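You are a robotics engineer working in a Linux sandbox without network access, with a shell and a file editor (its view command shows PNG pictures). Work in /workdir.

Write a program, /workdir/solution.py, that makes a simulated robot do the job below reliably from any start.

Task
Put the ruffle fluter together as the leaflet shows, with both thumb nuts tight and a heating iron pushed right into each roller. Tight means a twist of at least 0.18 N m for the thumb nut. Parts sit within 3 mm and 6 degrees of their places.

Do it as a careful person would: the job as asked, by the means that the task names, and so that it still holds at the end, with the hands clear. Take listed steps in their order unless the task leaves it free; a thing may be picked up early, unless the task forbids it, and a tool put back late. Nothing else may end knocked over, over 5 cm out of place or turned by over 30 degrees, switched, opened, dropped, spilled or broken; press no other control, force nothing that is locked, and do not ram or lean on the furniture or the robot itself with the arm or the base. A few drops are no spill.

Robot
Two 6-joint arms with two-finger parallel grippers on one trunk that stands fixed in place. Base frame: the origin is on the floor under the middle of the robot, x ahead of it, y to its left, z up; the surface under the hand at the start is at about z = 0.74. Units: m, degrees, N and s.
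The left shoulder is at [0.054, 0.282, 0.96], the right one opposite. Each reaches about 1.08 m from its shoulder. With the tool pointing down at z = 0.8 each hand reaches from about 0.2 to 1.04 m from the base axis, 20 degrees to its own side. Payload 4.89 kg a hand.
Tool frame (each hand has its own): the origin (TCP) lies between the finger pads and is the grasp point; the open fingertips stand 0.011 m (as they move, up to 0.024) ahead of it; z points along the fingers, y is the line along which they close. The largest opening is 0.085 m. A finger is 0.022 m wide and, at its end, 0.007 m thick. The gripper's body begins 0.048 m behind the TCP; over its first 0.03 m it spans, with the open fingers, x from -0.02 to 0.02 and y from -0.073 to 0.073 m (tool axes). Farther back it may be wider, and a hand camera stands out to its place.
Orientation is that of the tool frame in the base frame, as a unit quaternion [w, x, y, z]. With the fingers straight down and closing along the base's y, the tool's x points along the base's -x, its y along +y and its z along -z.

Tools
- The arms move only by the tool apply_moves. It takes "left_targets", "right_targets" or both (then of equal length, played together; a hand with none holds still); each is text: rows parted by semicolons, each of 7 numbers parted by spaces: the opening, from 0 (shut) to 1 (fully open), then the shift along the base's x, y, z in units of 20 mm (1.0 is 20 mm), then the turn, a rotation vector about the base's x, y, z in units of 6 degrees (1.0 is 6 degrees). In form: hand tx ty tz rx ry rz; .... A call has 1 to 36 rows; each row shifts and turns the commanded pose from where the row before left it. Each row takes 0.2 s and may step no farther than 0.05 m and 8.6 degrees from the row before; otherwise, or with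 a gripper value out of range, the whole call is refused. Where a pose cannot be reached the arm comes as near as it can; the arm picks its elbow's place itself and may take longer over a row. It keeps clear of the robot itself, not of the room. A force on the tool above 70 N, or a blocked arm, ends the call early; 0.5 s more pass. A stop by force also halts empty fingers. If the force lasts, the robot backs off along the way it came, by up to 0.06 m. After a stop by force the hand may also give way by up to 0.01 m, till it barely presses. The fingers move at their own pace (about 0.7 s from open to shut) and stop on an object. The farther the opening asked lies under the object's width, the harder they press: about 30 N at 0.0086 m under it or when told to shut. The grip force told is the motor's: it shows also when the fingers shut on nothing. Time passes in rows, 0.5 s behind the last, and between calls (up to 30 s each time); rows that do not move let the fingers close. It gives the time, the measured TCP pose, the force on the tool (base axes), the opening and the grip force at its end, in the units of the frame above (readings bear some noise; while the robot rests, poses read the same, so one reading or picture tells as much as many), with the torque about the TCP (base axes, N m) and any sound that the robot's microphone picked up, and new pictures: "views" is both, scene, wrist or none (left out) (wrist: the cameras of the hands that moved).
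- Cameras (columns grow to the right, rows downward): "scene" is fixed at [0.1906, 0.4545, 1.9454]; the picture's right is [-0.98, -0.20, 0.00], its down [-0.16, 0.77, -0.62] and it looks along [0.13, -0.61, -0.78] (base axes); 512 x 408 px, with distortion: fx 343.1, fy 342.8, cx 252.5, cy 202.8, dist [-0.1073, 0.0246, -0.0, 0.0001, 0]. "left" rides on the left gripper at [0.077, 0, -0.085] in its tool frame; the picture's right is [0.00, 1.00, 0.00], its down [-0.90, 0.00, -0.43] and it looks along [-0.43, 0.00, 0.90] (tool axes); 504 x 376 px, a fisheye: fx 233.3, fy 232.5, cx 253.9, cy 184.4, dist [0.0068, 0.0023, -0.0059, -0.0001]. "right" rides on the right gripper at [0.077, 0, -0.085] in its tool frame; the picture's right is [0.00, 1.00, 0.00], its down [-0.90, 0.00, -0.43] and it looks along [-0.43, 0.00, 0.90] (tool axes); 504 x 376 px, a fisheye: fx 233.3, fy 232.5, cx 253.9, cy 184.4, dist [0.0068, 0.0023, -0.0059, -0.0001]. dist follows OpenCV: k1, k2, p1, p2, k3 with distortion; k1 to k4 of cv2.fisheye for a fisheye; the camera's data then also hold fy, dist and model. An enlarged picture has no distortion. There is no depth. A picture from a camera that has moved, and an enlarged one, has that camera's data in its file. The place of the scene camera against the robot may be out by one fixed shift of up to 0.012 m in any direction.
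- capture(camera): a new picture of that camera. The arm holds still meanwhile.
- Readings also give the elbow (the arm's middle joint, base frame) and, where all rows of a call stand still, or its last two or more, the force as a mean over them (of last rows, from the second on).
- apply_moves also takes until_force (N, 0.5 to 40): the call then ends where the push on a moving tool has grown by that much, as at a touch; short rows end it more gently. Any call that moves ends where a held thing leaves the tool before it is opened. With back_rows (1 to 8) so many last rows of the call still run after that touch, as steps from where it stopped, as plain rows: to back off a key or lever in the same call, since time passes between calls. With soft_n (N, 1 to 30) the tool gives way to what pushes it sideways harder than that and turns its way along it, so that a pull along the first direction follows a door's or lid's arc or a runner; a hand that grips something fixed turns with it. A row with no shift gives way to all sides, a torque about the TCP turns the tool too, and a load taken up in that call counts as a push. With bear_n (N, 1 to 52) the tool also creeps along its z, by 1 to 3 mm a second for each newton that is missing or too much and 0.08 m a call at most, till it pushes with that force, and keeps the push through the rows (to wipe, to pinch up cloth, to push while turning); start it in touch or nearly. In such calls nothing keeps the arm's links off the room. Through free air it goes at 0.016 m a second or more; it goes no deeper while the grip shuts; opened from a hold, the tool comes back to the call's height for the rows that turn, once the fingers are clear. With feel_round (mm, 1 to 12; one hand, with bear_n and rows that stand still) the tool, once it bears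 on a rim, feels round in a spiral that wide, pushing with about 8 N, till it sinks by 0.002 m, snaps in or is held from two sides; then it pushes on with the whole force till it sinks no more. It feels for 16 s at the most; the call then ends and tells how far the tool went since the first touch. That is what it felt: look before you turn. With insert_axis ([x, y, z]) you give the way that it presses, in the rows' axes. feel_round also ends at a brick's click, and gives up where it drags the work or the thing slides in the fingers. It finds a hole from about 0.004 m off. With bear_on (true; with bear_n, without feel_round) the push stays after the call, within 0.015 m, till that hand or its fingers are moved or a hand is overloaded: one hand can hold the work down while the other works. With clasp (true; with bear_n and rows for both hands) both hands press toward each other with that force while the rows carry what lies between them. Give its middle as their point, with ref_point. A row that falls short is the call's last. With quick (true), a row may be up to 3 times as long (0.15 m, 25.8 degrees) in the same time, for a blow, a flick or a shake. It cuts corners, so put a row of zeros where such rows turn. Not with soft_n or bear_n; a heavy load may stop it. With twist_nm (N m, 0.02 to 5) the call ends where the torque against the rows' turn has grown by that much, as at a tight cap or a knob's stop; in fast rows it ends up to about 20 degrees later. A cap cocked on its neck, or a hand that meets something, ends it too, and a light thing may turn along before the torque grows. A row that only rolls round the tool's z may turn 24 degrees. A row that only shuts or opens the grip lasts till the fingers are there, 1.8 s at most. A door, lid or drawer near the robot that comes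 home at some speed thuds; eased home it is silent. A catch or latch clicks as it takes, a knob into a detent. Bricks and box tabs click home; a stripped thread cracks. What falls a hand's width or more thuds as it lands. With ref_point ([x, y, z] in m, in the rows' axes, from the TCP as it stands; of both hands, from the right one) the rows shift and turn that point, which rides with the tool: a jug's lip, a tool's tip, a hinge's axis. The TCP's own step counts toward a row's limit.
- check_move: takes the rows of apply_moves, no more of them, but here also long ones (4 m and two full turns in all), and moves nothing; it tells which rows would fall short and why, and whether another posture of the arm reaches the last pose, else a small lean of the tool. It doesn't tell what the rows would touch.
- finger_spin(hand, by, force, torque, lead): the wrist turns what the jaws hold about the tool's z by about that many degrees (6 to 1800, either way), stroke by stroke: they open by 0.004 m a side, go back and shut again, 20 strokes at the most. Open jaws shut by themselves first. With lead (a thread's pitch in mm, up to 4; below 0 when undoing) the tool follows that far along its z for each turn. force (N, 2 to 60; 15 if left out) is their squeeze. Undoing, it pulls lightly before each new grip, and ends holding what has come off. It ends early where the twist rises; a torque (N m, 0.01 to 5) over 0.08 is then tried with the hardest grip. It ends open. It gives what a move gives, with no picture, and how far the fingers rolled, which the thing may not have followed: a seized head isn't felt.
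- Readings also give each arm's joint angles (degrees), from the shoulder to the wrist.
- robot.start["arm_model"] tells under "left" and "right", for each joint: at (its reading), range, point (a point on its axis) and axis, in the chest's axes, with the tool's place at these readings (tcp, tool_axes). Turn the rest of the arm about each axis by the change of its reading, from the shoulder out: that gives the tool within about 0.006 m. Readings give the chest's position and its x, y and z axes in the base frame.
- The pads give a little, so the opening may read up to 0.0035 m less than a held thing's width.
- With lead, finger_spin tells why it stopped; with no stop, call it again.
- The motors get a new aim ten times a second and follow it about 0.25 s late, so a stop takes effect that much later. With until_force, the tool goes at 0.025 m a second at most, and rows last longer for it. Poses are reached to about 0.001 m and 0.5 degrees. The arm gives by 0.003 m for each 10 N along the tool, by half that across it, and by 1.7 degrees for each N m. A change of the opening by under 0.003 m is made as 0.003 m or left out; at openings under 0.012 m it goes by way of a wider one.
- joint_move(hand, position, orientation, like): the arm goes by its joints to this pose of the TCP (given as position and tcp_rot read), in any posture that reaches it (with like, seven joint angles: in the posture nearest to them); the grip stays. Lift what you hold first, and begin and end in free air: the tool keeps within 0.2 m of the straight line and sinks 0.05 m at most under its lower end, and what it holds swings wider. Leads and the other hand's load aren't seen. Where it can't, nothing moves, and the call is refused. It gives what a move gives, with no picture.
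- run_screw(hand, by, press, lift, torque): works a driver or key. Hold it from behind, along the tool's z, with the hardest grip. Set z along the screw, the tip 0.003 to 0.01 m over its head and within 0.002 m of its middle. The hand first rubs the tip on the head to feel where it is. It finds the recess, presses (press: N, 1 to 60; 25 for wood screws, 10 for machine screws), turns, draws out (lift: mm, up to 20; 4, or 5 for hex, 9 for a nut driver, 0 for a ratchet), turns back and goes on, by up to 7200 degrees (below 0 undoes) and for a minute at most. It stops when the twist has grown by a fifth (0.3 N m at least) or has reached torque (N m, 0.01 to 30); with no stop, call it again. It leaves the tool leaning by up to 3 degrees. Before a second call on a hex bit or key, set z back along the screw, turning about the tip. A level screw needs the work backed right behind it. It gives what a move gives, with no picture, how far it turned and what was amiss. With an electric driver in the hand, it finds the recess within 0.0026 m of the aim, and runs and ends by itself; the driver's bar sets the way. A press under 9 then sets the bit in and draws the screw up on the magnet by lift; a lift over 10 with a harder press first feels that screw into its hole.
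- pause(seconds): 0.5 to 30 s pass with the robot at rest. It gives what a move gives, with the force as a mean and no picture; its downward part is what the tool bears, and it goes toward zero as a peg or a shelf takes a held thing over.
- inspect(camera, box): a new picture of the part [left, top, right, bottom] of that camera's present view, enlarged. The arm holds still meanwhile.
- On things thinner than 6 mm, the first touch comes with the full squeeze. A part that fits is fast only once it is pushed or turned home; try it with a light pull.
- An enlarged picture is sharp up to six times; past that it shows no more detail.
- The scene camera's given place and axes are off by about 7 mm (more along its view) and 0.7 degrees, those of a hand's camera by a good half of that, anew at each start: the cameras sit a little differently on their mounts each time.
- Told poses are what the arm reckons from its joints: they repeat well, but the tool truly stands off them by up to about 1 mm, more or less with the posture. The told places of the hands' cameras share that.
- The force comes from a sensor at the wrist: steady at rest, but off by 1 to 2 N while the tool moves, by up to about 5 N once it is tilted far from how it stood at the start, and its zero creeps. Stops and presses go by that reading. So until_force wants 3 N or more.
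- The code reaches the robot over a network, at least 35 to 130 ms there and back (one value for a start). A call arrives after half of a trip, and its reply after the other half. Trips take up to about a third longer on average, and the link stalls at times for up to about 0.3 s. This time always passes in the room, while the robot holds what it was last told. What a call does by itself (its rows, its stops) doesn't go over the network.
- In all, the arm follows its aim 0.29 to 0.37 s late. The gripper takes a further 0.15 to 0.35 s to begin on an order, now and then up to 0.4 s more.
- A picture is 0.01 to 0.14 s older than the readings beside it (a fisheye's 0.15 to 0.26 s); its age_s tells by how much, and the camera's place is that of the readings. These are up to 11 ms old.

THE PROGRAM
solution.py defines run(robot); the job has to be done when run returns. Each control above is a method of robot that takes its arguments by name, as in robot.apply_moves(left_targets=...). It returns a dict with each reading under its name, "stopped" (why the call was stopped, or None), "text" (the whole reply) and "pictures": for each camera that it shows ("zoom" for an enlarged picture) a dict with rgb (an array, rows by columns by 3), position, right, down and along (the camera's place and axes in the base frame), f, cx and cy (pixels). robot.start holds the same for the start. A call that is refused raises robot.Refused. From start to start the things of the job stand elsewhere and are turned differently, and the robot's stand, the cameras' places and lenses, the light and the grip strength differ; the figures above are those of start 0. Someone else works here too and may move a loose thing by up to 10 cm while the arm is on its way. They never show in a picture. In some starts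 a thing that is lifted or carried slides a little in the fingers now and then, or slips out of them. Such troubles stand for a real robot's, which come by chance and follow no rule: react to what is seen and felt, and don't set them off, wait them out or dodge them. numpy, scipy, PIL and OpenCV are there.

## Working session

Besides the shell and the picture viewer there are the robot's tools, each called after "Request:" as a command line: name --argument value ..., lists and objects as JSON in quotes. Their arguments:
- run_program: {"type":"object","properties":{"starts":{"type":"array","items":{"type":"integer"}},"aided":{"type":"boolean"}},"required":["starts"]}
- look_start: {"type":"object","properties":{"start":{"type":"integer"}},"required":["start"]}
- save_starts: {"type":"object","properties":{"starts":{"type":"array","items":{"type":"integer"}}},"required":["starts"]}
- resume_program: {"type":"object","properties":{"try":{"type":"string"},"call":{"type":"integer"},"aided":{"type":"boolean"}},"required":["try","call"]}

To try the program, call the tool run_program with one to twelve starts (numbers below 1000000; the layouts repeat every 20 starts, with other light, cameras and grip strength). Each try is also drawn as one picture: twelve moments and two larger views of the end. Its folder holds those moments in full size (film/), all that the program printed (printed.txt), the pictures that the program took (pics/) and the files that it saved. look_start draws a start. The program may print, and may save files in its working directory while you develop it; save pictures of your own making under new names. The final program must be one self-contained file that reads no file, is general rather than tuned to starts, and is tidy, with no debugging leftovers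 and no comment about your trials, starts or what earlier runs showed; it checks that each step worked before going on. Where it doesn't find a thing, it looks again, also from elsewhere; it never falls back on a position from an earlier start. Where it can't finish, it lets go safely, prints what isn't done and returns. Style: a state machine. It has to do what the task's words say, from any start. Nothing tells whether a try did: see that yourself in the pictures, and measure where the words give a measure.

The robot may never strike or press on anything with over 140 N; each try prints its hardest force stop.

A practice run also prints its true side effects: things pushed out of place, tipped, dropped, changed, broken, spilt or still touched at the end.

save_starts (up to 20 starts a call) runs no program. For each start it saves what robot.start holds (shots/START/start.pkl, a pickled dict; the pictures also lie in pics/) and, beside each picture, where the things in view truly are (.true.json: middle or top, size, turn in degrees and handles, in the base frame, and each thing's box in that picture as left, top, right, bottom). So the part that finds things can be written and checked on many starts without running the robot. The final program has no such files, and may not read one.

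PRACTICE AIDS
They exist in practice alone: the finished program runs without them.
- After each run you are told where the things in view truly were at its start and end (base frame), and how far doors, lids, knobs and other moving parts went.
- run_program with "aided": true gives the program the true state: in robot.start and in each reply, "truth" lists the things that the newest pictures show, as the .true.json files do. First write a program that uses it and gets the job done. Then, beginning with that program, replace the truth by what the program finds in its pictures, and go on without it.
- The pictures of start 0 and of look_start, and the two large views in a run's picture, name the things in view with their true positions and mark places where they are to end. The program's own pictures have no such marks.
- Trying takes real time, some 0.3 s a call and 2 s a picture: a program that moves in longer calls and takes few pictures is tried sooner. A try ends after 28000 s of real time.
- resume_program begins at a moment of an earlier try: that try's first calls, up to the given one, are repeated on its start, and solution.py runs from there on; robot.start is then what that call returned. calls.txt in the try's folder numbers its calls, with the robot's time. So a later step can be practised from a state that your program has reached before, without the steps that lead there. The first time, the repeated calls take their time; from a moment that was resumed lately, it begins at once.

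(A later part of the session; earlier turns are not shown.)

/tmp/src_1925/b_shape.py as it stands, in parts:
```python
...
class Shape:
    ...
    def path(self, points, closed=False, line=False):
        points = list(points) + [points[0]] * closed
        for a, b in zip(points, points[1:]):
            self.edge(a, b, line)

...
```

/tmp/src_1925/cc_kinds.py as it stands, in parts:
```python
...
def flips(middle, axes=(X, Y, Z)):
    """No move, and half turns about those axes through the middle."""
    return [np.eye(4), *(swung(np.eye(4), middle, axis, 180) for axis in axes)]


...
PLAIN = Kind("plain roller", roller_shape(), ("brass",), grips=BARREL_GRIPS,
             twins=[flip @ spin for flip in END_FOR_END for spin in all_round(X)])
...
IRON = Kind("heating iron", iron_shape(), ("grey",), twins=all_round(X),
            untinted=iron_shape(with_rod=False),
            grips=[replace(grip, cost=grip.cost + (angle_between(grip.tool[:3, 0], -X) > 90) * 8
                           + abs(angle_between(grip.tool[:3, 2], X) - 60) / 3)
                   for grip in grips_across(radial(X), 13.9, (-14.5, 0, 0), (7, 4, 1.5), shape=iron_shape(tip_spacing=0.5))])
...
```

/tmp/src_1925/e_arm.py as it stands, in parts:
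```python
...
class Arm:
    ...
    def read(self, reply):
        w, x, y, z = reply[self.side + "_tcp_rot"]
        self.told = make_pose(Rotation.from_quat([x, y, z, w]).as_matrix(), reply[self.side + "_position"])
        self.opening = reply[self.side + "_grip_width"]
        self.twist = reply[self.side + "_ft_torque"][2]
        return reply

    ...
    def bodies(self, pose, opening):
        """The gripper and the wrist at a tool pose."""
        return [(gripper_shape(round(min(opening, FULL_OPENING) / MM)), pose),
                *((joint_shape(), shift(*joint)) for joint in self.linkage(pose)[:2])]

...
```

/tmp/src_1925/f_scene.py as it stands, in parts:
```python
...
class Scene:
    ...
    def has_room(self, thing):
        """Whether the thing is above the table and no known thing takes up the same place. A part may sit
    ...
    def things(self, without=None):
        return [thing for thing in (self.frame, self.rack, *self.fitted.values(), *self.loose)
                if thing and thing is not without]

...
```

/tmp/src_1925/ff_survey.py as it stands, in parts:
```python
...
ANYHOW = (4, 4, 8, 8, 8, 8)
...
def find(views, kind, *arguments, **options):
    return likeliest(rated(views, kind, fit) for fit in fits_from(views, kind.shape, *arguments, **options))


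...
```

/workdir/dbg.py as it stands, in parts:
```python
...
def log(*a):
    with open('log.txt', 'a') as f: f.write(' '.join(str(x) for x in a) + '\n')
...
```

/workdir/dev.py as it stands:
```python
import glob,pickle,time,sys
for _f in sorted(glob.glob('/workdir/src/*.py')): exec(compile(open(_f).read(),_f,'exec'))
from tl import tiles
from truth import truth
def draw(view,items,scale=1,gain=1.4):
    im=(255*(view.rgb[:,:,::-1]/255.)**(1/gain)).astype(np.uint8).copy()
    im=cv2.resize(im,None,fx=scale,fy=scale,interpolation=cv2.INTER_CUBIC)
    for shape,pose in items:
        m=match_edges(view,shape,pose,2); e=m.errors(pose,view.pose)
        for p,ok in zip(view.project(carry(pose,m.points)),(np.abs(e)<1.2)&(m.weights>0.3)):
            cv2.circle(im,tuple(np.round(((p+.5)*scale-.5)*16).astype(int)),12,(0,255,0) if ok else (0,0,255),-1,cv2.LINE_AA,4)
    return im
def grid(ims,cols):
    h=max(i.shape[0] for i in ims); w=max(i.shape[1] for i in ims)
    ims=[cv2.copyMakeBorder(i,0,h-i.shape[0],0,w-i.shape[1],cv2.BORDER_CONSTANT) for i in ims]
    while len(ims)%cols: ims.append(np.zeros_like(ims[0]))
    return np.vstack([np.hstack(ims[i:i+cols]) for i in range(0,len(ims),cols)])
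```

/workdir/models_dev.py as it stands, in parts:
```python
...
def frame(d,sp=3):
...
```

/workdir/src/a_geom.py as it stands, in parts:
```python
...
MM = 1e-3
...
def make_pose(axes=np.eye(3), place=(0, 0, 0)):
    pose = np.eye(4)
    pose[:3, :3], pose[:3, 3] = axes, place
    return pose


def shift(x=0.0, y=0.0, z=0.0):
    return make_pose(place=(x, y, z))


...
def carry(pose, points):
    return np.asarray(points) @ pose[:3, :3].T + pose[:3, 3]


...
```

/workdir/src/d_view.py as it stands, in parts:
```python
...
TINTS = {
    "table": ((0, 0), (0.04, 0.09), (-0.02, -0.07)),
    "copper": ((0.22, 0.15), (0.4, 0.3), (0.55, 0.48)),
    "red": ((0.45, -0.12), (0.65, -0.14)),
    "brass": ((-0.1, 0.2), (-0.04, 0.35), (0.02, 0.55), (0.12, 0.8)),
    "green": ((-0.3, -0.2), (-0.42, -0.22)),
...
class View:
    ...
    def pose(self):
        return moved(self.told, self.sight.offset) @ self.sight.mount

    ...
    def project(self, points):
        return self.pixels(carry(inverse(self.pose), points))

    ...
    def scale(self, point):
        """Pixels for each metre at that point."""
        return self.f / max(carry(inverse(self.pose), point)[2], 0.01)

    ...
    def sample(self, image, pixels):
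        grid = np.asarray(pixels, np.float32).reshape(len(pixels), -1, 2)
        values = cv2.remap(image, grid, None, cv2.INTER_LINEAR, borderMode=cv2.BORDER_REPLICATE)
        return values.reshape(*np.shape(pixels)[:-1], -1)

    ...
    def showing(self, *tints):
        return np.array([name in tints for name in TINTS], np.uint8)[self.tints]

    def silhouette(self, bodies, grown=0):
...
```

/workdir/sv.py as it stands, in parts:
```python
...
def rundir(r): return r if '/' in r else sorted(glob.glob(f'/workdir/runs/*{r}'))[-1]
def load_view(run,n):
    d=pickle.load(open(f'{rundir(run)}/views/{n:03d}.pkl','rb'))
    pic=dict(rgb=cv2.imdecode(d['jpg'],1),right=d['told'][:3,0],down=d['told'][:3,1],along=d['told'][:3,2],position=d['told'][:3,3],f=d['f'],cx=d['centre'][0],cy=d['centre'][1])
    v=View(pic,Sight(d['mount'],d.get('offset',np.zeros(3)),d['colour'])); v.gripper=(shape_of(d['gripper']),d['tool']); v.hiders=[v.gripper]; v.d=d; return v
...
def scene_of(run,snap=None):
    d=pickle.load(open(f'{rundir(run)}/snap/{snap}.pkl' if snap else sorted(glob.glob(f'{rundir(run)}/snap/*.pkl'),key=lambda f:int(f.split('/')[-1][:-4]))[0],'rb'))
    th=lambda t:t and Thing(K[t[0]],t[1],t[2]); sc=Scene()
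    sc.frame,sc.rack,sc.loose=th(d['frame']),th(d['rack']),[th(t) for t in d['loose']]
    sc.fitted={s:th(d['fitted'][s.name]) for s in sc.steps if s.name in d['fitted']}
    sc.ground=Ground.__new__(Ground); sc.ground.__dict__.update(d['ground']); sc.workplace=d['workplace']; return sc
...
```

View /workdir/v/a.png

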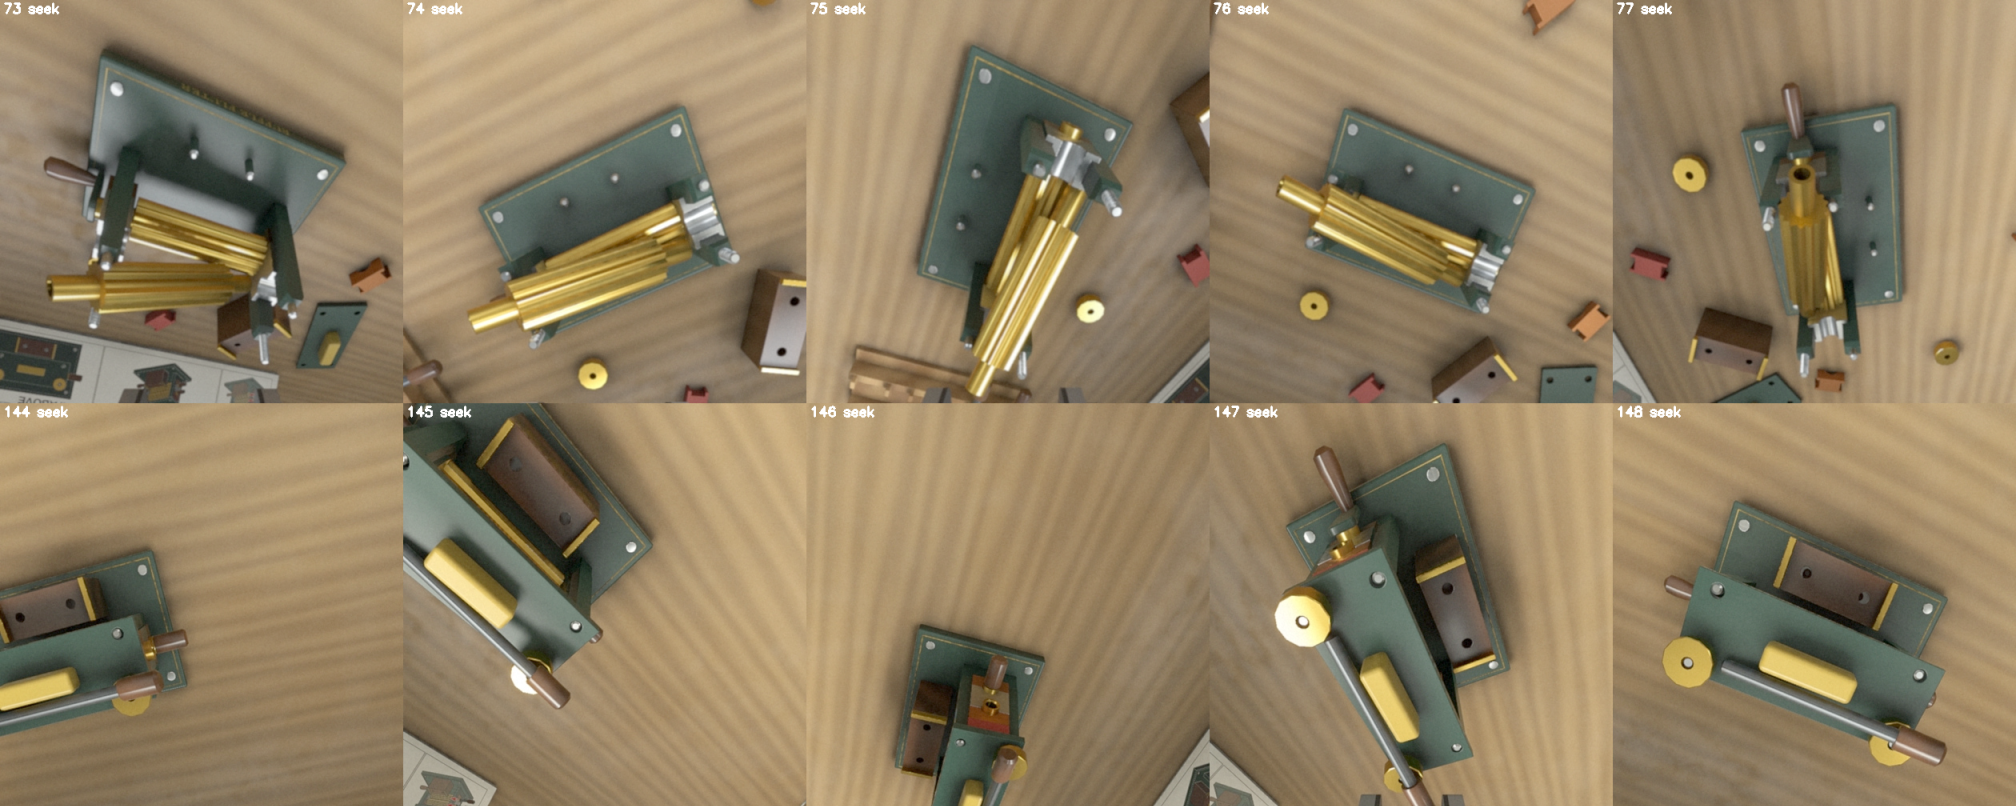

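```bash
cd /workdir; cat > t39.py <<'E'
import glob,re,numpy as np,os
n=0;tries=0
for d in sorted(glob.glob('runs/0[23]*')):
    if not os.path.exists(d+'/log.txt'): continue
    L=open(d+'/log.txt').read().split('\n'); fr=None; kind=None; pick=None; state=None
    tries+=1
    for i,l in enumerate(L):
        m=re.match(r'\s+frame \[([-\d.]+), ([-\d.]+)',l)
        if m: fr=np.array([float(m[1]),float(m[2])])
        m=re.match(r'\s+plan \w+ ([a-z ]+) \[([-\d.]+), ([-\d.]+)',l)
        if m: kind=m[1]; pick=np.array([float(m[2]),float(m[3])])
        if re.match('[A-Z]',l): state=l.split()[0]
        m=re.match(r'\s+stop \d+ \w+ \[([-\d.]+), ([-\d.]+), ([-\d.]+)\] (.*)',l)
        if m and 'left' in m[4] and 'DROP' not in ' '.join(L[i:i+3]) and fr is not None:
            p=np.array([float(m[k]) for k in (1,2,3)])
            print(d[5:],state,kind,'from pick',round(1e3*np.linalg.norm(p[:2]-pick)),'off frame',np.round(1e3*(p[:2]-fr)).astype(int),'z',round(1e3*(p[2]-.74)))
        if '!!!' in l and 'slipped out' in l: print(d[5:],state,l.strip())
print(tries)
E
python3 t39.py
```

```text
022_start23 INSERT yoke from pick 230 off frame [12  0] z 146
022_start23 INSERT thumb nut from pick 244 off frame [ 32 -60] z 153
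022_start25 INSERT yoke from pick 255 off frame [11 -1] z 151
022_start25 INSERT yoke from pick 254 off frame [11  0] z 145
022_start25 INSERT thumb nut from pick 141 off frame [31 57] z 153
022_start25 INSERT thumb nut from pick 256 off frame [ 31 -58] z 151
022_start25 INSERT feed block from pick 182 off frame [-38   0] z 71
022_start25 INSERT heating iron from pick 348 off frame [ 12 108] z 70
022_start25 INSERT heating iron from pick 347 off frame [ 11 107] z 70
022_start25 INSERT heating iron from pick 336 off frame [11 96] z 72
022_start25 INSERT heating iron from pick 436 off frame [ 11 202] z 99
022_start25 INSERT heating iron from pick 431 off frame [ 12 197] z 100
022_start25 RECOVER heating iron from pick 278 off frame [-186  -71] z 27
022_start25 INSERT heating iron from pick 295 off frame [ 13 201] z 100
022_start25 RECOVER heating iron from pick 58 off frame [-188  -74] z 27
022_start25 INSERT heating iron from pick 293 off frame [ 11 200] z 101
022_start25 RECOVER heating iron from pick 57 off frame [-186  -72] z 27
022_start25 INSERT heating iron from pick 294 off frame [ 12 201] z 101
022_start25 RECOVER heating iron from pick 57 off frame [-146   26] z 28
022_start25 INSERT heating iron from pick 295 off frame [ 12 201] z 100
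022_start25 RECOVER heating iron from pick 59 off frame [-146   26] z 26
022_start25 INSERT heating iron from pick 295 off frame [ 11 201] z 100
022_start25 RECOVER heating iron from pick 56 off frame [-185  -72] z 27
022_start25 INSERT heating iron from pick 291 off frame [ 11 200] z 100
022_start25 RECOVER heating iron from pick 54 off frame [-147   24] z 27
022_start25 INSERT heating iron from pick 295 off frame [ 12 201] z 100
022_start25 RECOVER heating iron from pick 59 off frame [-147   26] z 27
022_start27 PICK double bearing from pick 1 off frame [ -1 262] z 63
022_start27 CARRY double bearing from pick 259 off frame [ 39 -27] z 174
022_start27 INSERT double bearing from pick 128 off frame [ -7 -58] z 125
022_start27 INSERT double bearing from pick 128 off frame [ -7 -58] z 124
022_start27 INSERT double bearing from pick 128 off frame [ -7 -58] z 122
022_start27 INSERT double bearing from pick 128 off frame [ -7 -58] z 124
022_start27 RECOVER double bearing from pick 112 off frame [143 128] z 36
022_start27 INSERT double bearing from pick 225 off frame [ -4 -58] z 115
022_start27 INSERT double bearing from pick 225 off frame [ -4 -58] z 114
022_start27 CARRY rubber buffer from pick 129 off frame [-46 173] z 148
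022_start27 INSERT yoke from pick 316 off frame [11 -1] z 146
022_start27 INSERT feed block from pick 104 off frame [-36   0] z 60
022_start29 INSERT half bearing from pick 303 off frame [ 8 57] z 123
022_start29 CARRY half bearing from pick 179 off frame [11 58] z 174
022_start32 INSERT yoke from pick 292 off frame [12  0] z 160
022_start32 INSERT yoke from pick 292 off frame [12  0] z 146
022_start32 INSERT thumb nut from pick 129 off frame [31 57] z 161
022_start32 INSERT thumb nut from pick 129 off frame [31 56] z 153
022_start32 INSERT heating iron from pick 344 off frame [12 98] z 71
022_start32 INSERT heating iron from pick 458 off frame [ 12 199] z 100
022_start32 INSERT heating iron from pick 455 off frame [ 12 195] z 100
022_start32 RECOVER heating iron from pick 453 off frame [-228  -45] z 27
022_start36 PICK half bearing from pick 7 off frame [ 25 325] z 61
022_start36 INSERT rubber buffer from pick 126 off frame [ 10 -58] z 136
022_start36 INSERT rubber buffer from pick 127 off frame [  9 -59] z 136
022_start36 INSERT yoke from pick 333 off frame [12 -1] z 160
022_start36 INSERT yoke from pick 333 off frame [12 -1] z 147
022_start36 INSERT feed block from pick 253 off frame [-36  -1] z 56
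022_start36 CARRY heating iron from pick 93 off frame [-149  -90] z 210
022_start36 INSERT heating iron from pick 254 off frame [12 96] z 101
023_start105 INSERT double bearing from pick 137 off frame [-62 236] z 31
023_start105 INSERT yoke from pick 255 off frame [12 -1] z 149
023_start105 INSERT yoke from pick 256 off frame [11 -1] z 144
023_start105 INSERT thumb nut from pick 140 off frame [31 57] z 152
023_start105 INSERT thumb nut from pick 257 off frame [ 32 -59] z 152
023_start105 INSERT feed block from pick 182 off frame [-37   0] z 54
023_start105 INSERT heating iron from pick 436 off frame [ 13 199] z 69
023_start105 INSERT heating iron from pick 339 off frame [ 12 100] z 70
023_start105 INSERT heating iron from pick 333 off frame [12 99] z 99
023_start108 INSERT half bearing from pick 145 off frame [ -64 -180] z 31
023_start108 INSERT half bearing from pick 145 off frame [ 14 -58] z 128
023_start108 INSERT half bearing from pick 145 off frame [ -65 -180] z 31
023_start108 INSERT half bearing from pick 145 off frame [ 14 -58] z 130
023_start108 INSERT rubber buffer from pick 338 off frame [-1 58] z 138
023_start108 INSERT rubber buffer from pick 341 off frame [-4 57] z 140
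023_start108 INSERT rubber buffer from pick 341 off frame [-4 57] z 139
023_start108 INSERT rubber buffer from pick 340 off frame [-3 58] z 139
023_start108 RECOVER rubber buffer from pick 391 off frame [-116  171] z 29
023_start108 INSERT rubber buffer from pick 161 off frame [15 58] z 143
023_start108 INSERT rubber buffer from pick 157 off frame [10 58] z 142
023_start108 INSERT rubber buffer from pick 1 off frame [11 58] z 137
023_start108 INSERT rubber buffer from pick 0 off frame [12 58] z 138
023_start108 INSERT rubber buffer from pick 0 off frame [12 58] z 137
023_start108 INSERT rubber buffer from pick 1 off frame [11 58] z 138
023_start108 RECOVER rubber buffer from pick 155 off frame [-105  159] z 28
023_start108 INSERT rubber buffer from pick 151 off frame [12 58] z 142
023_start108 INSERT rubber buffer from pick 151 off frame [12 58] z 142
023_start108 INSERT rubber buffer from pick 1 off frame [11 58] z 136
023_start108 INSERT rubber buffer from pick 1 off frame [12 58] z 137
023_start108 INSERT rubber buffer from pick 1 off frame [13 58] z 137
023_start108 INSERT rubber buffer from pick 0 off frame [12 58] z 136
023_start108 RECOVER rubber buffer from pick 154 off frame [-104  159] z 27
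023_start108 INSERT rubber buffer from pick 150 off frame [11 58] z 142
023_start108 INSERT rubber buffer from pick 149 off frame [10 58] z 142
023_start108 INSERT rubber buffer from pick 1 off frame [11 58] z 137
023_start108 INSERT rubber buffer from pick 1 off frame [13 58] z 137
023_start108 INSERT rubber buffer from pick 1 off frame [13 58] z 137
023_start108 INSERT rubber buffer from pick 1 off frame [12 58] z 137
023_start108 RECOVER rubber buffer from pick 155 off frame [-105  160] z 27
023_start108 INSERT rubber buffer from pick 153 off frame [13 58] z 142
023_start108 INSERT rubber buffer from pick 151 off frame [11 58] z 142
023_start108 INSERT rubber buffer from pick 1 off frame [12 59] z 137
023_start108 INSERT rubber buffer from pick 2 off frame [13 58] z 138
023_start108 INSERT rubber buffer from pick 1 off frame [12 57] z 137
023_start108 INSERT rubber buffer from pick 1 off frame [13 58] z 138
023_start108 RECOVER rubber buffer from pick 154 off frame [-104  159] z 28
023_start111 INSERT double bearing from pick 95 off frame [12 58] z 138
023_start111 INSERT double bearing from pick 97 off frame [-35 274] z 25
023_start113 INSERT rubber buffer from pick 458 off frame [  6 -57] z 127
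023_start113 INSERT yoke from pick 211 off frame [13  0] z 145
023_start113 INSERT feed block from pick 56 off frame [-45   0] z 51
023_start115 INSERT double bearing from pick 5 off frame [-182  -64] z 28
023_start115 INSERT double bearing from pick 16 off frame [-182  -49] z 31
023_start115 CARRY plain roller from pick 2 off frame [ 72 -94] z 190
023_start115 INSERT yoke from pick 289 off frame [13  2] z 145
023_start115 INSERT feed block from pick 131 off frame [ 76 198] z 30
023_start117 INSERT half bearing from pick 51 off frame [-144  163] z 24
023_start118 CARRY half bearing from pick 36 off frame [ -52 -145] z 128
023_start118 INSERT yoke from pick 298 off frame [12  0] z 145
023_start118 INSERT feed block from pick 253 off frame [-36  -1] z 54
023_start118 INSERT heating iron from pick 356 off frame [13 97] z 69
023_start118 INSERT heating iron from pick 373 off frame [13 97] z 99
023_start119 INSERT half bearing from pick 360 off frame [  6 -58] z 119
023_start119 PICK half bearing from pick 1 off frame [-176   69] z 59
023_start119 INSERT half bearing from pick 21 off frame [-180  105] z 28
023_start119 INSERT thumb nut from pick 258 off frame [ 29 -59] z 153
023_start119 INSERT feed block from pick 381 off frame [-39  -1] z 72
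023_start119 INSERT feed block from pick 380 off frame [-40   1] z 64
023_start119 INSERT feed block from pick 380 off frame [-38  -1] z 64
028_start41 INSERT yoke from pick 363 off frame [13  1] z 146
028_start41 INSERT thumb nut from pick 93 off frame [ 118 -125] z 30
028_start41 INSERT thumb nut from pick 112 off frame [ 31 -58] z 155
028_start41 INSERT feed block from pick 208 off frame [-36   0] z 55
028_start41 INSERT heating iron from pick 390 off frame [12 98] z 70
028_start41 INSERT heating iron from pick 378 off frame [12 98] z 101
028_start44 PICK crank roller from pick 20 off frame [ -51 -130] z 71
028_start44 INSERT rubber buffer from pick 431 off frame [ 11 -59] z 137
028_start44 INSERT yoke from pick 154 off frame [12  5] z 145
028_start44 INSERT thumb nut from pick 209 off frame [30 57] z 162
028_start44 INSERT thumb nut from pick 207 off frame [31 56] z 154
028_start44 CARRY feed block from pick 187 off frame [  7 120] z 211
028_start44 INSERT feed block from pick 141 off frame [-136  167] z 32
028_start44 INSERT heating iron from pick 374 off frame [12 92] z 72
028_start45 CARRY half bearing from pick 80 off frame [-155  310] z 124
028_start45 PICK half bearing from pick 17 off frame [-131  416] z 57
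028_start45 RECOVER half bearing from pick 178 off frame [-89 247] z 32
028_start45 CARRY yoke from pick 1 off frame [142 218] z 186
028_start45 INSERT yoke from pick 258 off frame [11 -1] z 147
028_start45 INSERT thumb nut from pick 139 off frame [32 58] z 155
028_start45 INSERT thumb nut from pick 258 off frame [ 33 -58] z 156
028_start45 INSERT feed block from pick 180 off frame [-35   1] z 75
028_start45 INSERT feed block from pick 181 off frame [-37   0] z 56
028_start45 INSERT heating iron from pick 337 off frame [14 97] z 71
028_start45 INSERT heating iron from pick 332 off frame [13 98] z 102
028_start48 PICK crank roller from pick 21 off frame [-139 -214] z 66
028_start48 PICK double bearing from pick 1 off frame [-16 370] z 64
028_start48 INSERT yoke from pick 232 off frame [13  0] z 145
028_start48 INSERT thumb nut from pick 151 off frame [ 31 -59] z 152
028_start48 INSERT feed block from pick 280 off frame [-135  165] z 44
028_start48 INSERT heating iron from pick 334 off frame [11 92] z 70
028_start49 INSERT half bearing from pick 22 off frame [-133  160] z 30
028_start49 INSERT half bearing from pick 249 off frame [ -2 -57] z 128
028_start49 INSERT double bearing from pick 332 off frame [12 58] z 98
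028_start50 PICK crank roller from pick 17 off frame [  11 -135] z 65
028_start50 CARRY crank roller from pick 133 off frame [-3 -1] z 212
028_start54 INSERT yoke from pick 241 off frame [11  1] z 144
028_start54 INSERT feed block from pick 342 off frame [-37  -1] z 53
028_start57 DRAG half bearing from pick 1 off frame [73 37] z 39
028_start57 INSERT yoke from pick 211 off frame [13  0] z 144
028_start57 INSERT feed block from pick 282 off frame [-37   0] z 55
028_start57 INSERT heating iron from pick 368 off frame [12 98] z 70
028_start57 INSERT heating iron from pick 398 off frame [13 98] z 101
034_start60 INSERT thumb nut from pick 213 off frame [-190  -15] z 30
034_start60 INSERT yoke from pick 171 off frame [10  0] z 148
034_start60 INSERT thumb nut from pick 117 off frame [30 57] z 155
034_start60 INSERT thumb nut from pick 225 off frame [ 31 -59] z 155
034_start60 INSERT feed block from pick 109 off frame [-37   0] z 57
034_start60 INSERT heating iron from pick 364 off frame [12 97] z 70
034_start62 INSERT half bearing from pick 288 off frame [  6 -59] z 135
034_start62 INSERT half bearing from pick 19 off frame [ 31 228] z 30
034_start62 INSERT half bearing from pick 274 off frame [  0 -59] z 132
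034_start62 INSERT yoke from pick 326 off frame [13 -1] z 147
034_start62 INSERT thumb nut from pick 120 off frame [31 56] z 155
034_start62 INSERT thumb nut from pick 93 off frame [184  38] z 33
034_start62 INSERT thumb nut from pick 181 off frame [ 31 -59] z 156
034_start62 INSERT feed block from pick 292 off frame [-36  -2] z 57
034_start62 INSERT heating iron from pick 314 off frame [13 98] z 71
034_start62 INSERT heating iron from pick 341 off frame [13 99] z 101
034_start63 INSERT yoke from pick 232 off frame [11  0] z 146
034_start63 INSERT thumb nut from pick 171 off frame [30 58] z 162
034_start63 INSERT thumb nut from pick 171 off frame [31 57] z 153
034_start73 INSERT rubber buffer from pick 458 off frame [  6 -58] z 135
034_start73 INSERT rubber buffer from pick 459 off frame [  5 -58] z 128
034_start73 INSERT yoke from pick 211 off frame [13  0] z 145
034_start73 PICK thumb nut from pick 1 off frame [ 94 -66] z 61
034_start73 CARRY thumb nut from pick 9 off frame [156 -31] z 133
034_start73 INSERT heating iron from pick 51 off frame [ 13 200] z 100
034_start73 INSERT heating iron from pick 48 off frame [ 13 102] z 99
034_start76 CARRY half bearing from pick 6 off frame [ 74 106] z 172
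034_start76 INSERT half bearing from pick 239 off frame [-161  103] z 28
034_start76 CARRY double bearing from pick 223 off frame [ 8 73] z 180
034_start76 PICK double bearing from pick 1 off frame [  6 202] z 60
034_start76 INSERT double bearing from pick 178 off frame [-149  111] z 30
034_start76 INSERT double bearing from pick 16 off frame [-160  122] z 31
034_start76 CARRY half bearing from pick 33 off frame [-112  370] z 72
034_start76 INSERT half bearing from pick 161 off frame [-113  196] z 36
034_start76 INSERT half bearing from pick 294 off frame [ -2 -57] z 128
034_start76 CARRY yoke from pick 55 off frame [113 257] z 175
034_start76 INSERT yoke from pick 306 off frame [11  0] z 147
034_start76 INSERT feed block from pick 253 off frame [-37   1] z 79
034_start78 INSERT rubber buffer from pick 377 off frame [12 59] z 138
034_start78 INSERT yoke from pick 299 off frame [12  0] z 146
034_start78 INSERT thumb nut from pick 53 off frame [ 32 -58] z 154
034_start78 INSERT feed block from pick 252 off frame [-36   0] z 55
034_start78 INSERT heating iron from pick 360 off frame [13 98] z 70
034_start78 INSERT heating iron from pick 372 off frame [13 96] z 101
035_start86 INSERT half bearing from pick 28 off frame [-186  133] z 37
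035_start86 INSERT half bearing from pick 47 off frame [-110  259] z 30
035_start86 CARRY rubber buffer from pick 13 off frame [122  19] z 171
035_start86 INSERT yoke from pick 376 off frame [13  1] z 153
035_start86 INSERT thumb nut from pick 187 off frame [ 33 -58] z 155
035_start86 INSERT feed block from pick 178 off frame [-35   0] z 57
035_start87 INSERT yoke from pick 314 off frame [11  1] z 145
035_start87 INSERT feed block from pick 102 off frame [-38   0] z 73
035_start87 INSERT feed block from pick 103 off frame [-38   0] z 55
035_start90 INSERT yoke from pick 194 off frame [12 -2] z 147
035_start90 INSERT thumb nut from pick 255 off frame [ 31 -59] z 155
035_start90 INSERT feed block from pick 232 off frame [-38  -1] z 56
035_start90 INSERT heating iron from pick 466 off frame [ 13 198] z 71
035_start90 INSERT heating iron from pick 369 off frame [13 98] z 71
035_start90 INSERT heating iron from pick 363 off frame [12 98] z 103
035_start91 INSERT yoke from pick 278 off frame [11  6] z 151
035_start91 CARRY heating iron from pick 239 off frame [101  42] z 169
035_start92 INSERT rubber buffer from pick 206 off frame [ 11 -58] z 138
035_start92 INSERT yoke from pick 293 off frame [12 -1] z 146
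035_start92 INSERT thumb nut from pick 130 off frame [30 57] z 154
035_start92 INSERT heating iron from pick 344 off frame [11 98] z 71
035_start92 INSERT heating iron from pick 367 off frame [12 97] z 101
035_start95 CARRY double bearing from pick 31 off frame [ 46 116] z 176
035_start95 INSERT yoke from pick 291 off frame [11  1] z 147
036_start89 INSERT half bearing from pick 246 off frame [ -1 -57] z 113
036_start89 INSERT half bearing from pick 246 off frame [ -1 -57] z 113
036_start89 INSERT half bearing from pick 246 off frame [ -2 -57] z 112
036_start89 INSERT half bearing from pick 246 off frame [ -2 -57] z 113
036_start89 RECOVER half bearing from pick 12 off frame [-145  129] z 30
036_start91 CARRY half bearing from pick 79 off frame [-24 186] z 110
036_start91 CARRY half bearing from pick 66 off frame [-56 315] z 137
036_start91 CARRY double bearing from pick 269 off frame [12 58] z 176
036_start91 CARRY yoke from pick 44 off frame [ 92 225] z 191
036_start91 INSERT yoke from pick 256 off frame [13  4] z 146
036_start91 INSERT feed block from pick 173 off frame [-37  -1] z 55
036_start91 INSERT heating iron from pick 299 off frame [ 13 190] z 71
036_start91 INSERT heating iron from pick 296 off frame [ 13 185] z 73
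036_start91 INSERT heating iron from pick 293 off frame [ 12 182] z 76
036_start91 RECOVER heating iron from pick 48 off frame [-237  -33] z 28
036_start91 INSERT heating iron from pick 296 off frame [ 13 190] z 70
036_start91 INSERT heating iron from pick 293 off frame [ 13 186] z 73
036_start91 INSERT heating iron from pick 290 off frame [ 12 183] z 74
036_start91 INSERT heating iron from pick 289 off frame [ 13 181] z 76
036_start91 RECOVER heating iron from pick 57 off frame [-241  -33] z 28
036_start91 INSERT heating iron from pick 300 off frame [ 13 191] z 70
036_start91 INSERT heating iron from pick 298 off frame [ 13 187] z 73
036_start91 INSERT heating iron from pick 296 off frame [ 13 185] z 73
036_start91 INSERT heating iron from pick 294 off frame [ 13 183] z 76
036_start91 RECOVER heating iron from pick 52 off frame [-241  -32] z 29
036_start91 INSERT heating iron from pick 297 off frame [ 13 190] z 71
036_start91 RECOVER heating iron from pick 55 off frame [-240  -32] z 29
036_start99 INSERT yoke from pick 274 off frame [12 -1] z 147
036_start99 INSERT thumb nut from pick 183 off frame [31 57] z 153
036_start99 INSERT thumb nut from pick 0 off frame [31 58] z 149
036_start99 INSERT feed block from pick 416 off frame [-37  -1] z 72
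036_start99 INSERT heating iron from pick 348 off frame [12 98] z 70
036_start99 INSERT heating iron from pick 78 off frame [ 13 190] z 72
036_start99 RECOVER heating iron from pick 59 off frame [ 31 204] z 30
036_start99 INSERT heating iron from pick 79 off frame [ 12 189] z 71
036_start99 RECOVER heating iron from pick 57 off frame [ 33 205] z 29
036_start99 INSERT heating iron from pick 79 off frame [ 12 190] z 72
036_start99 INSERT heating iron from pick 79 off frame [ 12 190] z 74
036_start99 INSERT heating iron from pick 79 off frame [ 12 189] z 73
036_start99 INSERT heating iron from pick 79 off frame [ 12 187] z 75
036_start99 RECOVER heating iron from pick 64 off frame [ 26 206] z 29
036_start99 INSERT heating iron from pick 73 off frame [ 11 192] z 71
036_start99 INSERT heating iron from pick 73 off frame [ 12 190] z 72
036_start99 INSERT heating iron from pick 72 off frame [ 12 188] z 73
036_start99 INSERT heating iron from pick 73 off frame [ 12 186] z 76
036_start99 RECOVER heating iron from pick 62 off frame [ 20 204] z 28
036_start99 INSERT heating iron from pick 65 off frame [ 12 192] z 72
036_start99 INSERT heating iron from pick 65 off frame [ 12 189] z 73
036_start99 INSERT heating iron from pick 66 off frame [ 12 188] z 73
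036_start99 INSERT heating iron from pick 66 off frame [ 12 186] z 76
036_start99 RECOVER heating iron from pick 61 off frame [ 15 211] z 29
036_start99 INSERT heating iron from pick 61 off frame [ 11 192] z 71
036_start99 INSERT heating iron from pick 62 off frame [ 12 189] z 72
036_start99 RECOVER heating iron from pick 56 off frame [112 248] z 29
037_start89 INSERT half bearing from pick 17 off frame [-134  154] z 36
037_start89 INSERT half bearing from pick 245 off frame [ -3 -57] z 110
037_start89 INSERT double bearing from pick 331 off frame [12 59] z 98
037_start89 INSERT half bearing from pick 261 off frame [-61 172] z 28
037_start89 INSERT yoke from pick 215 off frame [12  0] z 145
037_start89 INSERT thumb nut from pick 147 off frame [32 58] z 155
037_start89 INSERT thumb nut from pick 1 off frame [32 59] z 149
037_start89 INSERT heating iron from pick 318 off frame [12 97] z 70
037_start89 INSERT heating iron from pick 67 off frame [ 13 100] z 70
037_start89 INSERT heating iron from pick 319 off frame [12 98] z 99
037_start89 INSERT heating iron from pick 65 off frame [13 99] z 100
037_start91 CARRY half bearing from pick 26 off frame [-155  188] z 118
037_start91 INSERT yoke from pick 280 off frame [12  3] z 145
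037_start91 INSERT feed block from pick 173 off frame [-37  -1] z 55
037_start91 INSERT feed block from pick 4 off frame [-37  -1] z 55
037_start91 INSERT heating iron from pick 296 off frame [ 12 192] z 70
037_start91 INSERT heating iron from pick 293 off frame [ 13 187] z 73
037_start91 INSERT heating iron from pick 291 off frame [ 12 185] z 75
037_start91 INSERT heating iron from pick 289 off frame [ 13 182] z 74
037_start91 RECOVER heating iron from pick 56 off frame [-239  -31] z 30
037_start91 INSERT heating iron from pick 296 off frame [ 13 191] z 69
037_start91 INSERT heating iron from pick 293 off frame [ 13 186] z 70
037_start91 INSERT heating iron from pick 290 off frame [ 12 183] z 71
037_start91 RECOVER heating iron from pick 51 off frame [-236  -32] z 28
037_start91 INSERT heating iron from pick 296 off frame [ 13 192] z 70
037_start91 INSERT heating iron from pick 294 off frame [ 13 189] z 71
037_start91 INSERT heating iron from pick 292 off frame [ 13 186] z 72
037_start91 INSERT heating iron from pick 288 off frame [ 11 182] z 73
037_start91 RECOVER heating iron from pick 57 off frame [-241  -33] z 29
037_start91 INSERT heating iron from pick 297 off frame [ 12 191] z 70
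037_start91 RECOVER heating iron from pick 308 off frame [ 12 205] z 29
037_start99 INSERT yoke from pick 273 off frame [11  0] z 147
037_start99 INSERT thumb nut from pick 183 off frame [31 58] z 155
037_start99 INSERT thumb nut from pick 1 off frame [31 59] z 150
037_start99 INSERT feed block from pick 380 off frame [-38   0] z 74
037_start99 INSERT feed block from pick 381 off frame [-38  -1] z 56
037_start99 INSERT heating iron from pick 347 off frame [11 98] z 70
037_start99 INSERT heating iron from pick 66 off frame [ 13 100] z 71
037_start99 INSERT heating iron from pick 64 off frame [12 97] z 102
038_start121 INSERT half bearing from pick 178 off frame [-194  109] z 28
038_start121 INSERT yoke from pick 364 off frame [12  0] z 146
038_start121 INSERT thumb nut from pick 98 off frame [ 112 -134] z 31
038_start121 INSERT thumb nut from pick 111 off frame [ 31 -59] z 155
038_start121 INSERT feed block from pick 211 off frame [-38   0] z 55
038_start121 INSERT heating iron from pick 389 off frame [11 98] z 70
038_start121 INSERT heating iron from pick 379 off frame [12 99] z 102
038_start126 INSERT rubber buffer from pick 227 off frame [ 12 -57] z 136
038_start126 INSERT thumb nut from pick 120 off frame [31 57] z 154
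038_start127 INSERT half bearing from pick 159 off frame [ -1 -59] z 135
038_start127 INSERT feed block from pick 103 off frame [-37   1] z 56
038_start130 RECOVER rubber buffer from pick 17 off frame [-139  128] z 33
038_start130 INSERT yoke from pick 194 off frame [13 -1] z 146
038_start130 INSERT thumb nut from pick 234 off frame [-97 163] z 31
038_start130 INSERT thumb nut from pick 256 off frame [ 32 -58] z 154
038_start130 INSERT feed block from pick 229 off frame [-37   0] z 55
038_start130 INSERT heating iron from pick 370 off frame [12 99] z 70
038_start132 INSERT double bearing from pick 238 off frame [-102 -171] z 25
038_start132 CARRY half bearing from pick 59 off frame [-93 162] z 141
038_start132 INSERT yoke from pick 164 off frame [13 -2] z 146
038_start132 INSERT thumb nut from pick 130 off frame [31 57] z 153
038_start132 CARRY feed block from pick 4 off frame [ 113 -104] z 209
038_start132 INSERT heating iron from pick 228 off frame [11 96] z 68
038_start132 INSERT heating iron from pick 228 off frame [12 96] z 99
70
```

```bash
cd /workdir; cat t36.py; python3 - <<'E'
from sv import *
for run,rng in (('038_start125',range(71,80)),('038_start130',range(144,153))):
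    print(run,[(n,load_view(run,n).d['state'],round(load_view(run,n).scale(scene_of(run).frame.middle)/1000,1)) for n in rng], sorted(int(f.split('/')[-1][:-4]) for f in glob.glob(rundir(run)+'/snap/*')))
E
```

```text
from sv import *
def go(run,snap,ns,kind):
    sc=scene_of(run,snap); sc.loose=[t for t in sc.loose if t.kind is not kind or 0]
    views=[load_view(run,n) for n in ns]; S=Surveyor(NoHands(sc))
    for g in S.stuck(views,kind):
        f=judge(views,g.kind.shape,g.pose); ribs=carry(g.pose,g.kind.shape.ribs)
        print(run,ns[0],kind.name,np.round(carry(inverse(sc.frame.pose),g.pose[:3,3])/MM,1),'q',round(g.quality,2),'share',round(f.share,2),'merit',round(f.merit),'so',round(np.mean([v.stands_out(g.kind,g.pose) for v in views]),2),'unhid',np.round([1-hidden(ribs,v.eye,v.hiders).mean() for v in views],2),sc.is_begun(g))
    return views
if __name__=='__main__':
    go('037_start91',1755,range(240,245),IRON); go('037_start91',1755,range(264,269),IRON)
    for r,s,n in (('036_start99',0,334),('036_start91',0,295)):
        snaps=sorted(int(f.split('/')[-1][:-4]) for f in glob.glob(f'runs/{r}/snap/*')); go(r,snaps[-1],range(n if r[-1]=='9' else 293,(n if r[-1]=='9' else 293)+5),IRON)
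038_start125 [(71, 'seek', np.float64(1.9)), (72, 'seek', np.float64(1.9)), (73, 'seek', np.float64(1.9)), (74, 'seek', np.float64(1.9)), (75, 'seek', np.float64(1.9)), (76, 'seek', np.float64(1.7)), (77, 'seek', np.float64(1.6)), (78, 'seek', np.float64(1.7)), (79, 'seek', np.float64(2.5))] [93, 121, 145, 170, 202, 233, 260, 279, 306, 431, 515, 581, 664, 741, 812, 895]
038_start130 [(144, 'seek', np.float64(1.6)), (145, 'seek', np.float64(2.0)), (146, 'seek', np.float64(1.4)), (147, 'seek', np.float64(1.9)), (148, 'seek', np.float64(1.9)), (149, 'seek', np.float64(1.9)), (150, 'seek', np.float64(1.9)), (151, 'seek', np.float64(1.9)), (152, 'seek', np.float64(3.1))] [100, 128, 155, 185, 224, 252, 277, 307, 334, 361, 389, 418, 454, 480, 505, 533, 566, 616, 643, 693, 720, 746, 852, 936, 995, 1073, 1163, 1229, 1302]
```

```bash
cd /workdir; cat > t40.py <<'E'
from sv import *
def unexplained(self, tints, things):
    """For each pixel, how much it speaks for something of those tints besides the known things."""
    pieces = [(carry(thing.pose, corners), thing.kind.tints) for thing in things for corners in thing.kind.shape.corners]
    expected = np.zeros(self.size[::-1], np.uint8)
    for corners, own in sorted(pieces, key=lambda piece: piece[0][:, 2].max()):
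        outline = cv2.convexHull(np.round(self.project(corners)).astype(np.int32))
        cv2.fillConvexPoly(expected, outline, sum(1 << k for k, name in enumerate(TINTS) if name in own))
    explained = expected >> self.tints & 1
    evidence = np.where(self.showing(*tints), 1 - 0.8 * explained, 0.6 * (expected > 0) - 1)
    return (evidence * (1 - self.silhouette([self.gripper]))).astype(np.float32)

def swarm(views, shape, evidence, centre, extent, count=6000):
    random, ribs = np.random.default_rng(0), shape.ribs - shape.middle
    ribs = ribs[random.choice(len(ribs), 40)] * 0.9
    turns, places = Rotation.random(count, random), centre + random.uniform(-1, 1, (count, 3)) * extent
    for spread in np.geomspace(20, 1.5, 10) * MM:
        points = np.einsum("nij,kj->nki", turns.as_matrix(), ribs) + places[:, None]
        scores = sum(view.sample(cv2.GaussianBlur(image, (0, 0), spread / 3 * view.scale(centre)), view.project(points)).mean((1, 2))
                     for view, image in zip(views, evidence))
        kept = np.argsort(-scores)[:count // 8]
        poses = [make_pose(axes, place) @ shift(*-shape.middle) for axes, place in zip(turns[kept].as_matrix(), places[kept])]
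        kept = np.repeat(kept, 8)
        turns = Rotation.from_rotvec(random.normal(0, spread / 2 / shape.radius, (count, 3))) * turns[kept]
        places = places[kept] + random.normal(0, spread / 2, (count, 3))
    return poses, scores.max() / len(views)

def go(run,snap,ns,kind,true=None):
    sc=scene_of(run,snap); sc.loose=[t for t in sc.loose if t.kind is not kind]
    views=[load_view(run,n) for n in ns]
    for v in views: v.hiders=[v.gripper,*sc.bodies()]
    t0=time.time()
    ev=[unexplained(v,kind.tints+('brown',)*(kind is IRON),sc.things()) for v in views]
    poses,s=swarm(views,kind.shape,ev,carry(sc.frame.pose,(0,-.01,.08)),(.09,.11,.07))
    t1=time.time()
    print(run,'swarm',round(s,2),np.round(carry(poses[0],kind.shape.middle),3),np.round(poses[0][:3,0],2),'spread',np.round(np.std([carry(p,kind.shape.middle) for p in poses],0)/MM,1),round(t1-t0,1))
    g=find(views,kind,[p@f for p in poses[:60] for f in flips(kind.shape.middle)],ANYHOW,4*MM,2*MM,tries=8)
    print('  find',np.round(g.middle,3),np.round(g.pose[:3,0],2),round(g.quality,2),sc.has_room(g),round(time.time()-t1,1),'true',true)
    return [draw(v,[(kind.shape,g.pose)]) for v in views]+[cv2.cvtColor((e*127+128).astype(np.uint8),cv2.COLOR_GRAY2BGR) for e in ev]
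if __name__=='__main__':
    ims=go('038_start125',306,range(71,76),PLAIN,[0.605, -0.089, 0.837])+go('038_start130',746,range(147,152),IRON,[0.664, 0.049, 0.872])
    cv2.imwrite('v/a.png',cv2.resize(grid(ims,5),None,fx=.6,fy=.6,interpolation=cv2.INTER_AREA))
E
python3 t40.py
```

```text
038_start125 swarm 0.69 [ 0.605 -0.08   0.828] [ 0.22  0.76 -0.61] spread [1.2 8.  5.1] 1.2
  find [ 0.604 -0.089  0.839] [-0.14 -0.88  0.45] 0.73 True 10.3 true [0.605, -0.089, 0.837]
038_start130 swarm 0.68 [0.664 0.053 0.877] [-0.07  0.98  0.17] spread [0.7 3.6 2.6] 1.7
  find [0.664 0.048 0.872] [ 0.03 -0.98 -0.21] 0.55 True 14.0 true [0.664, 0.049, 0.872]
```

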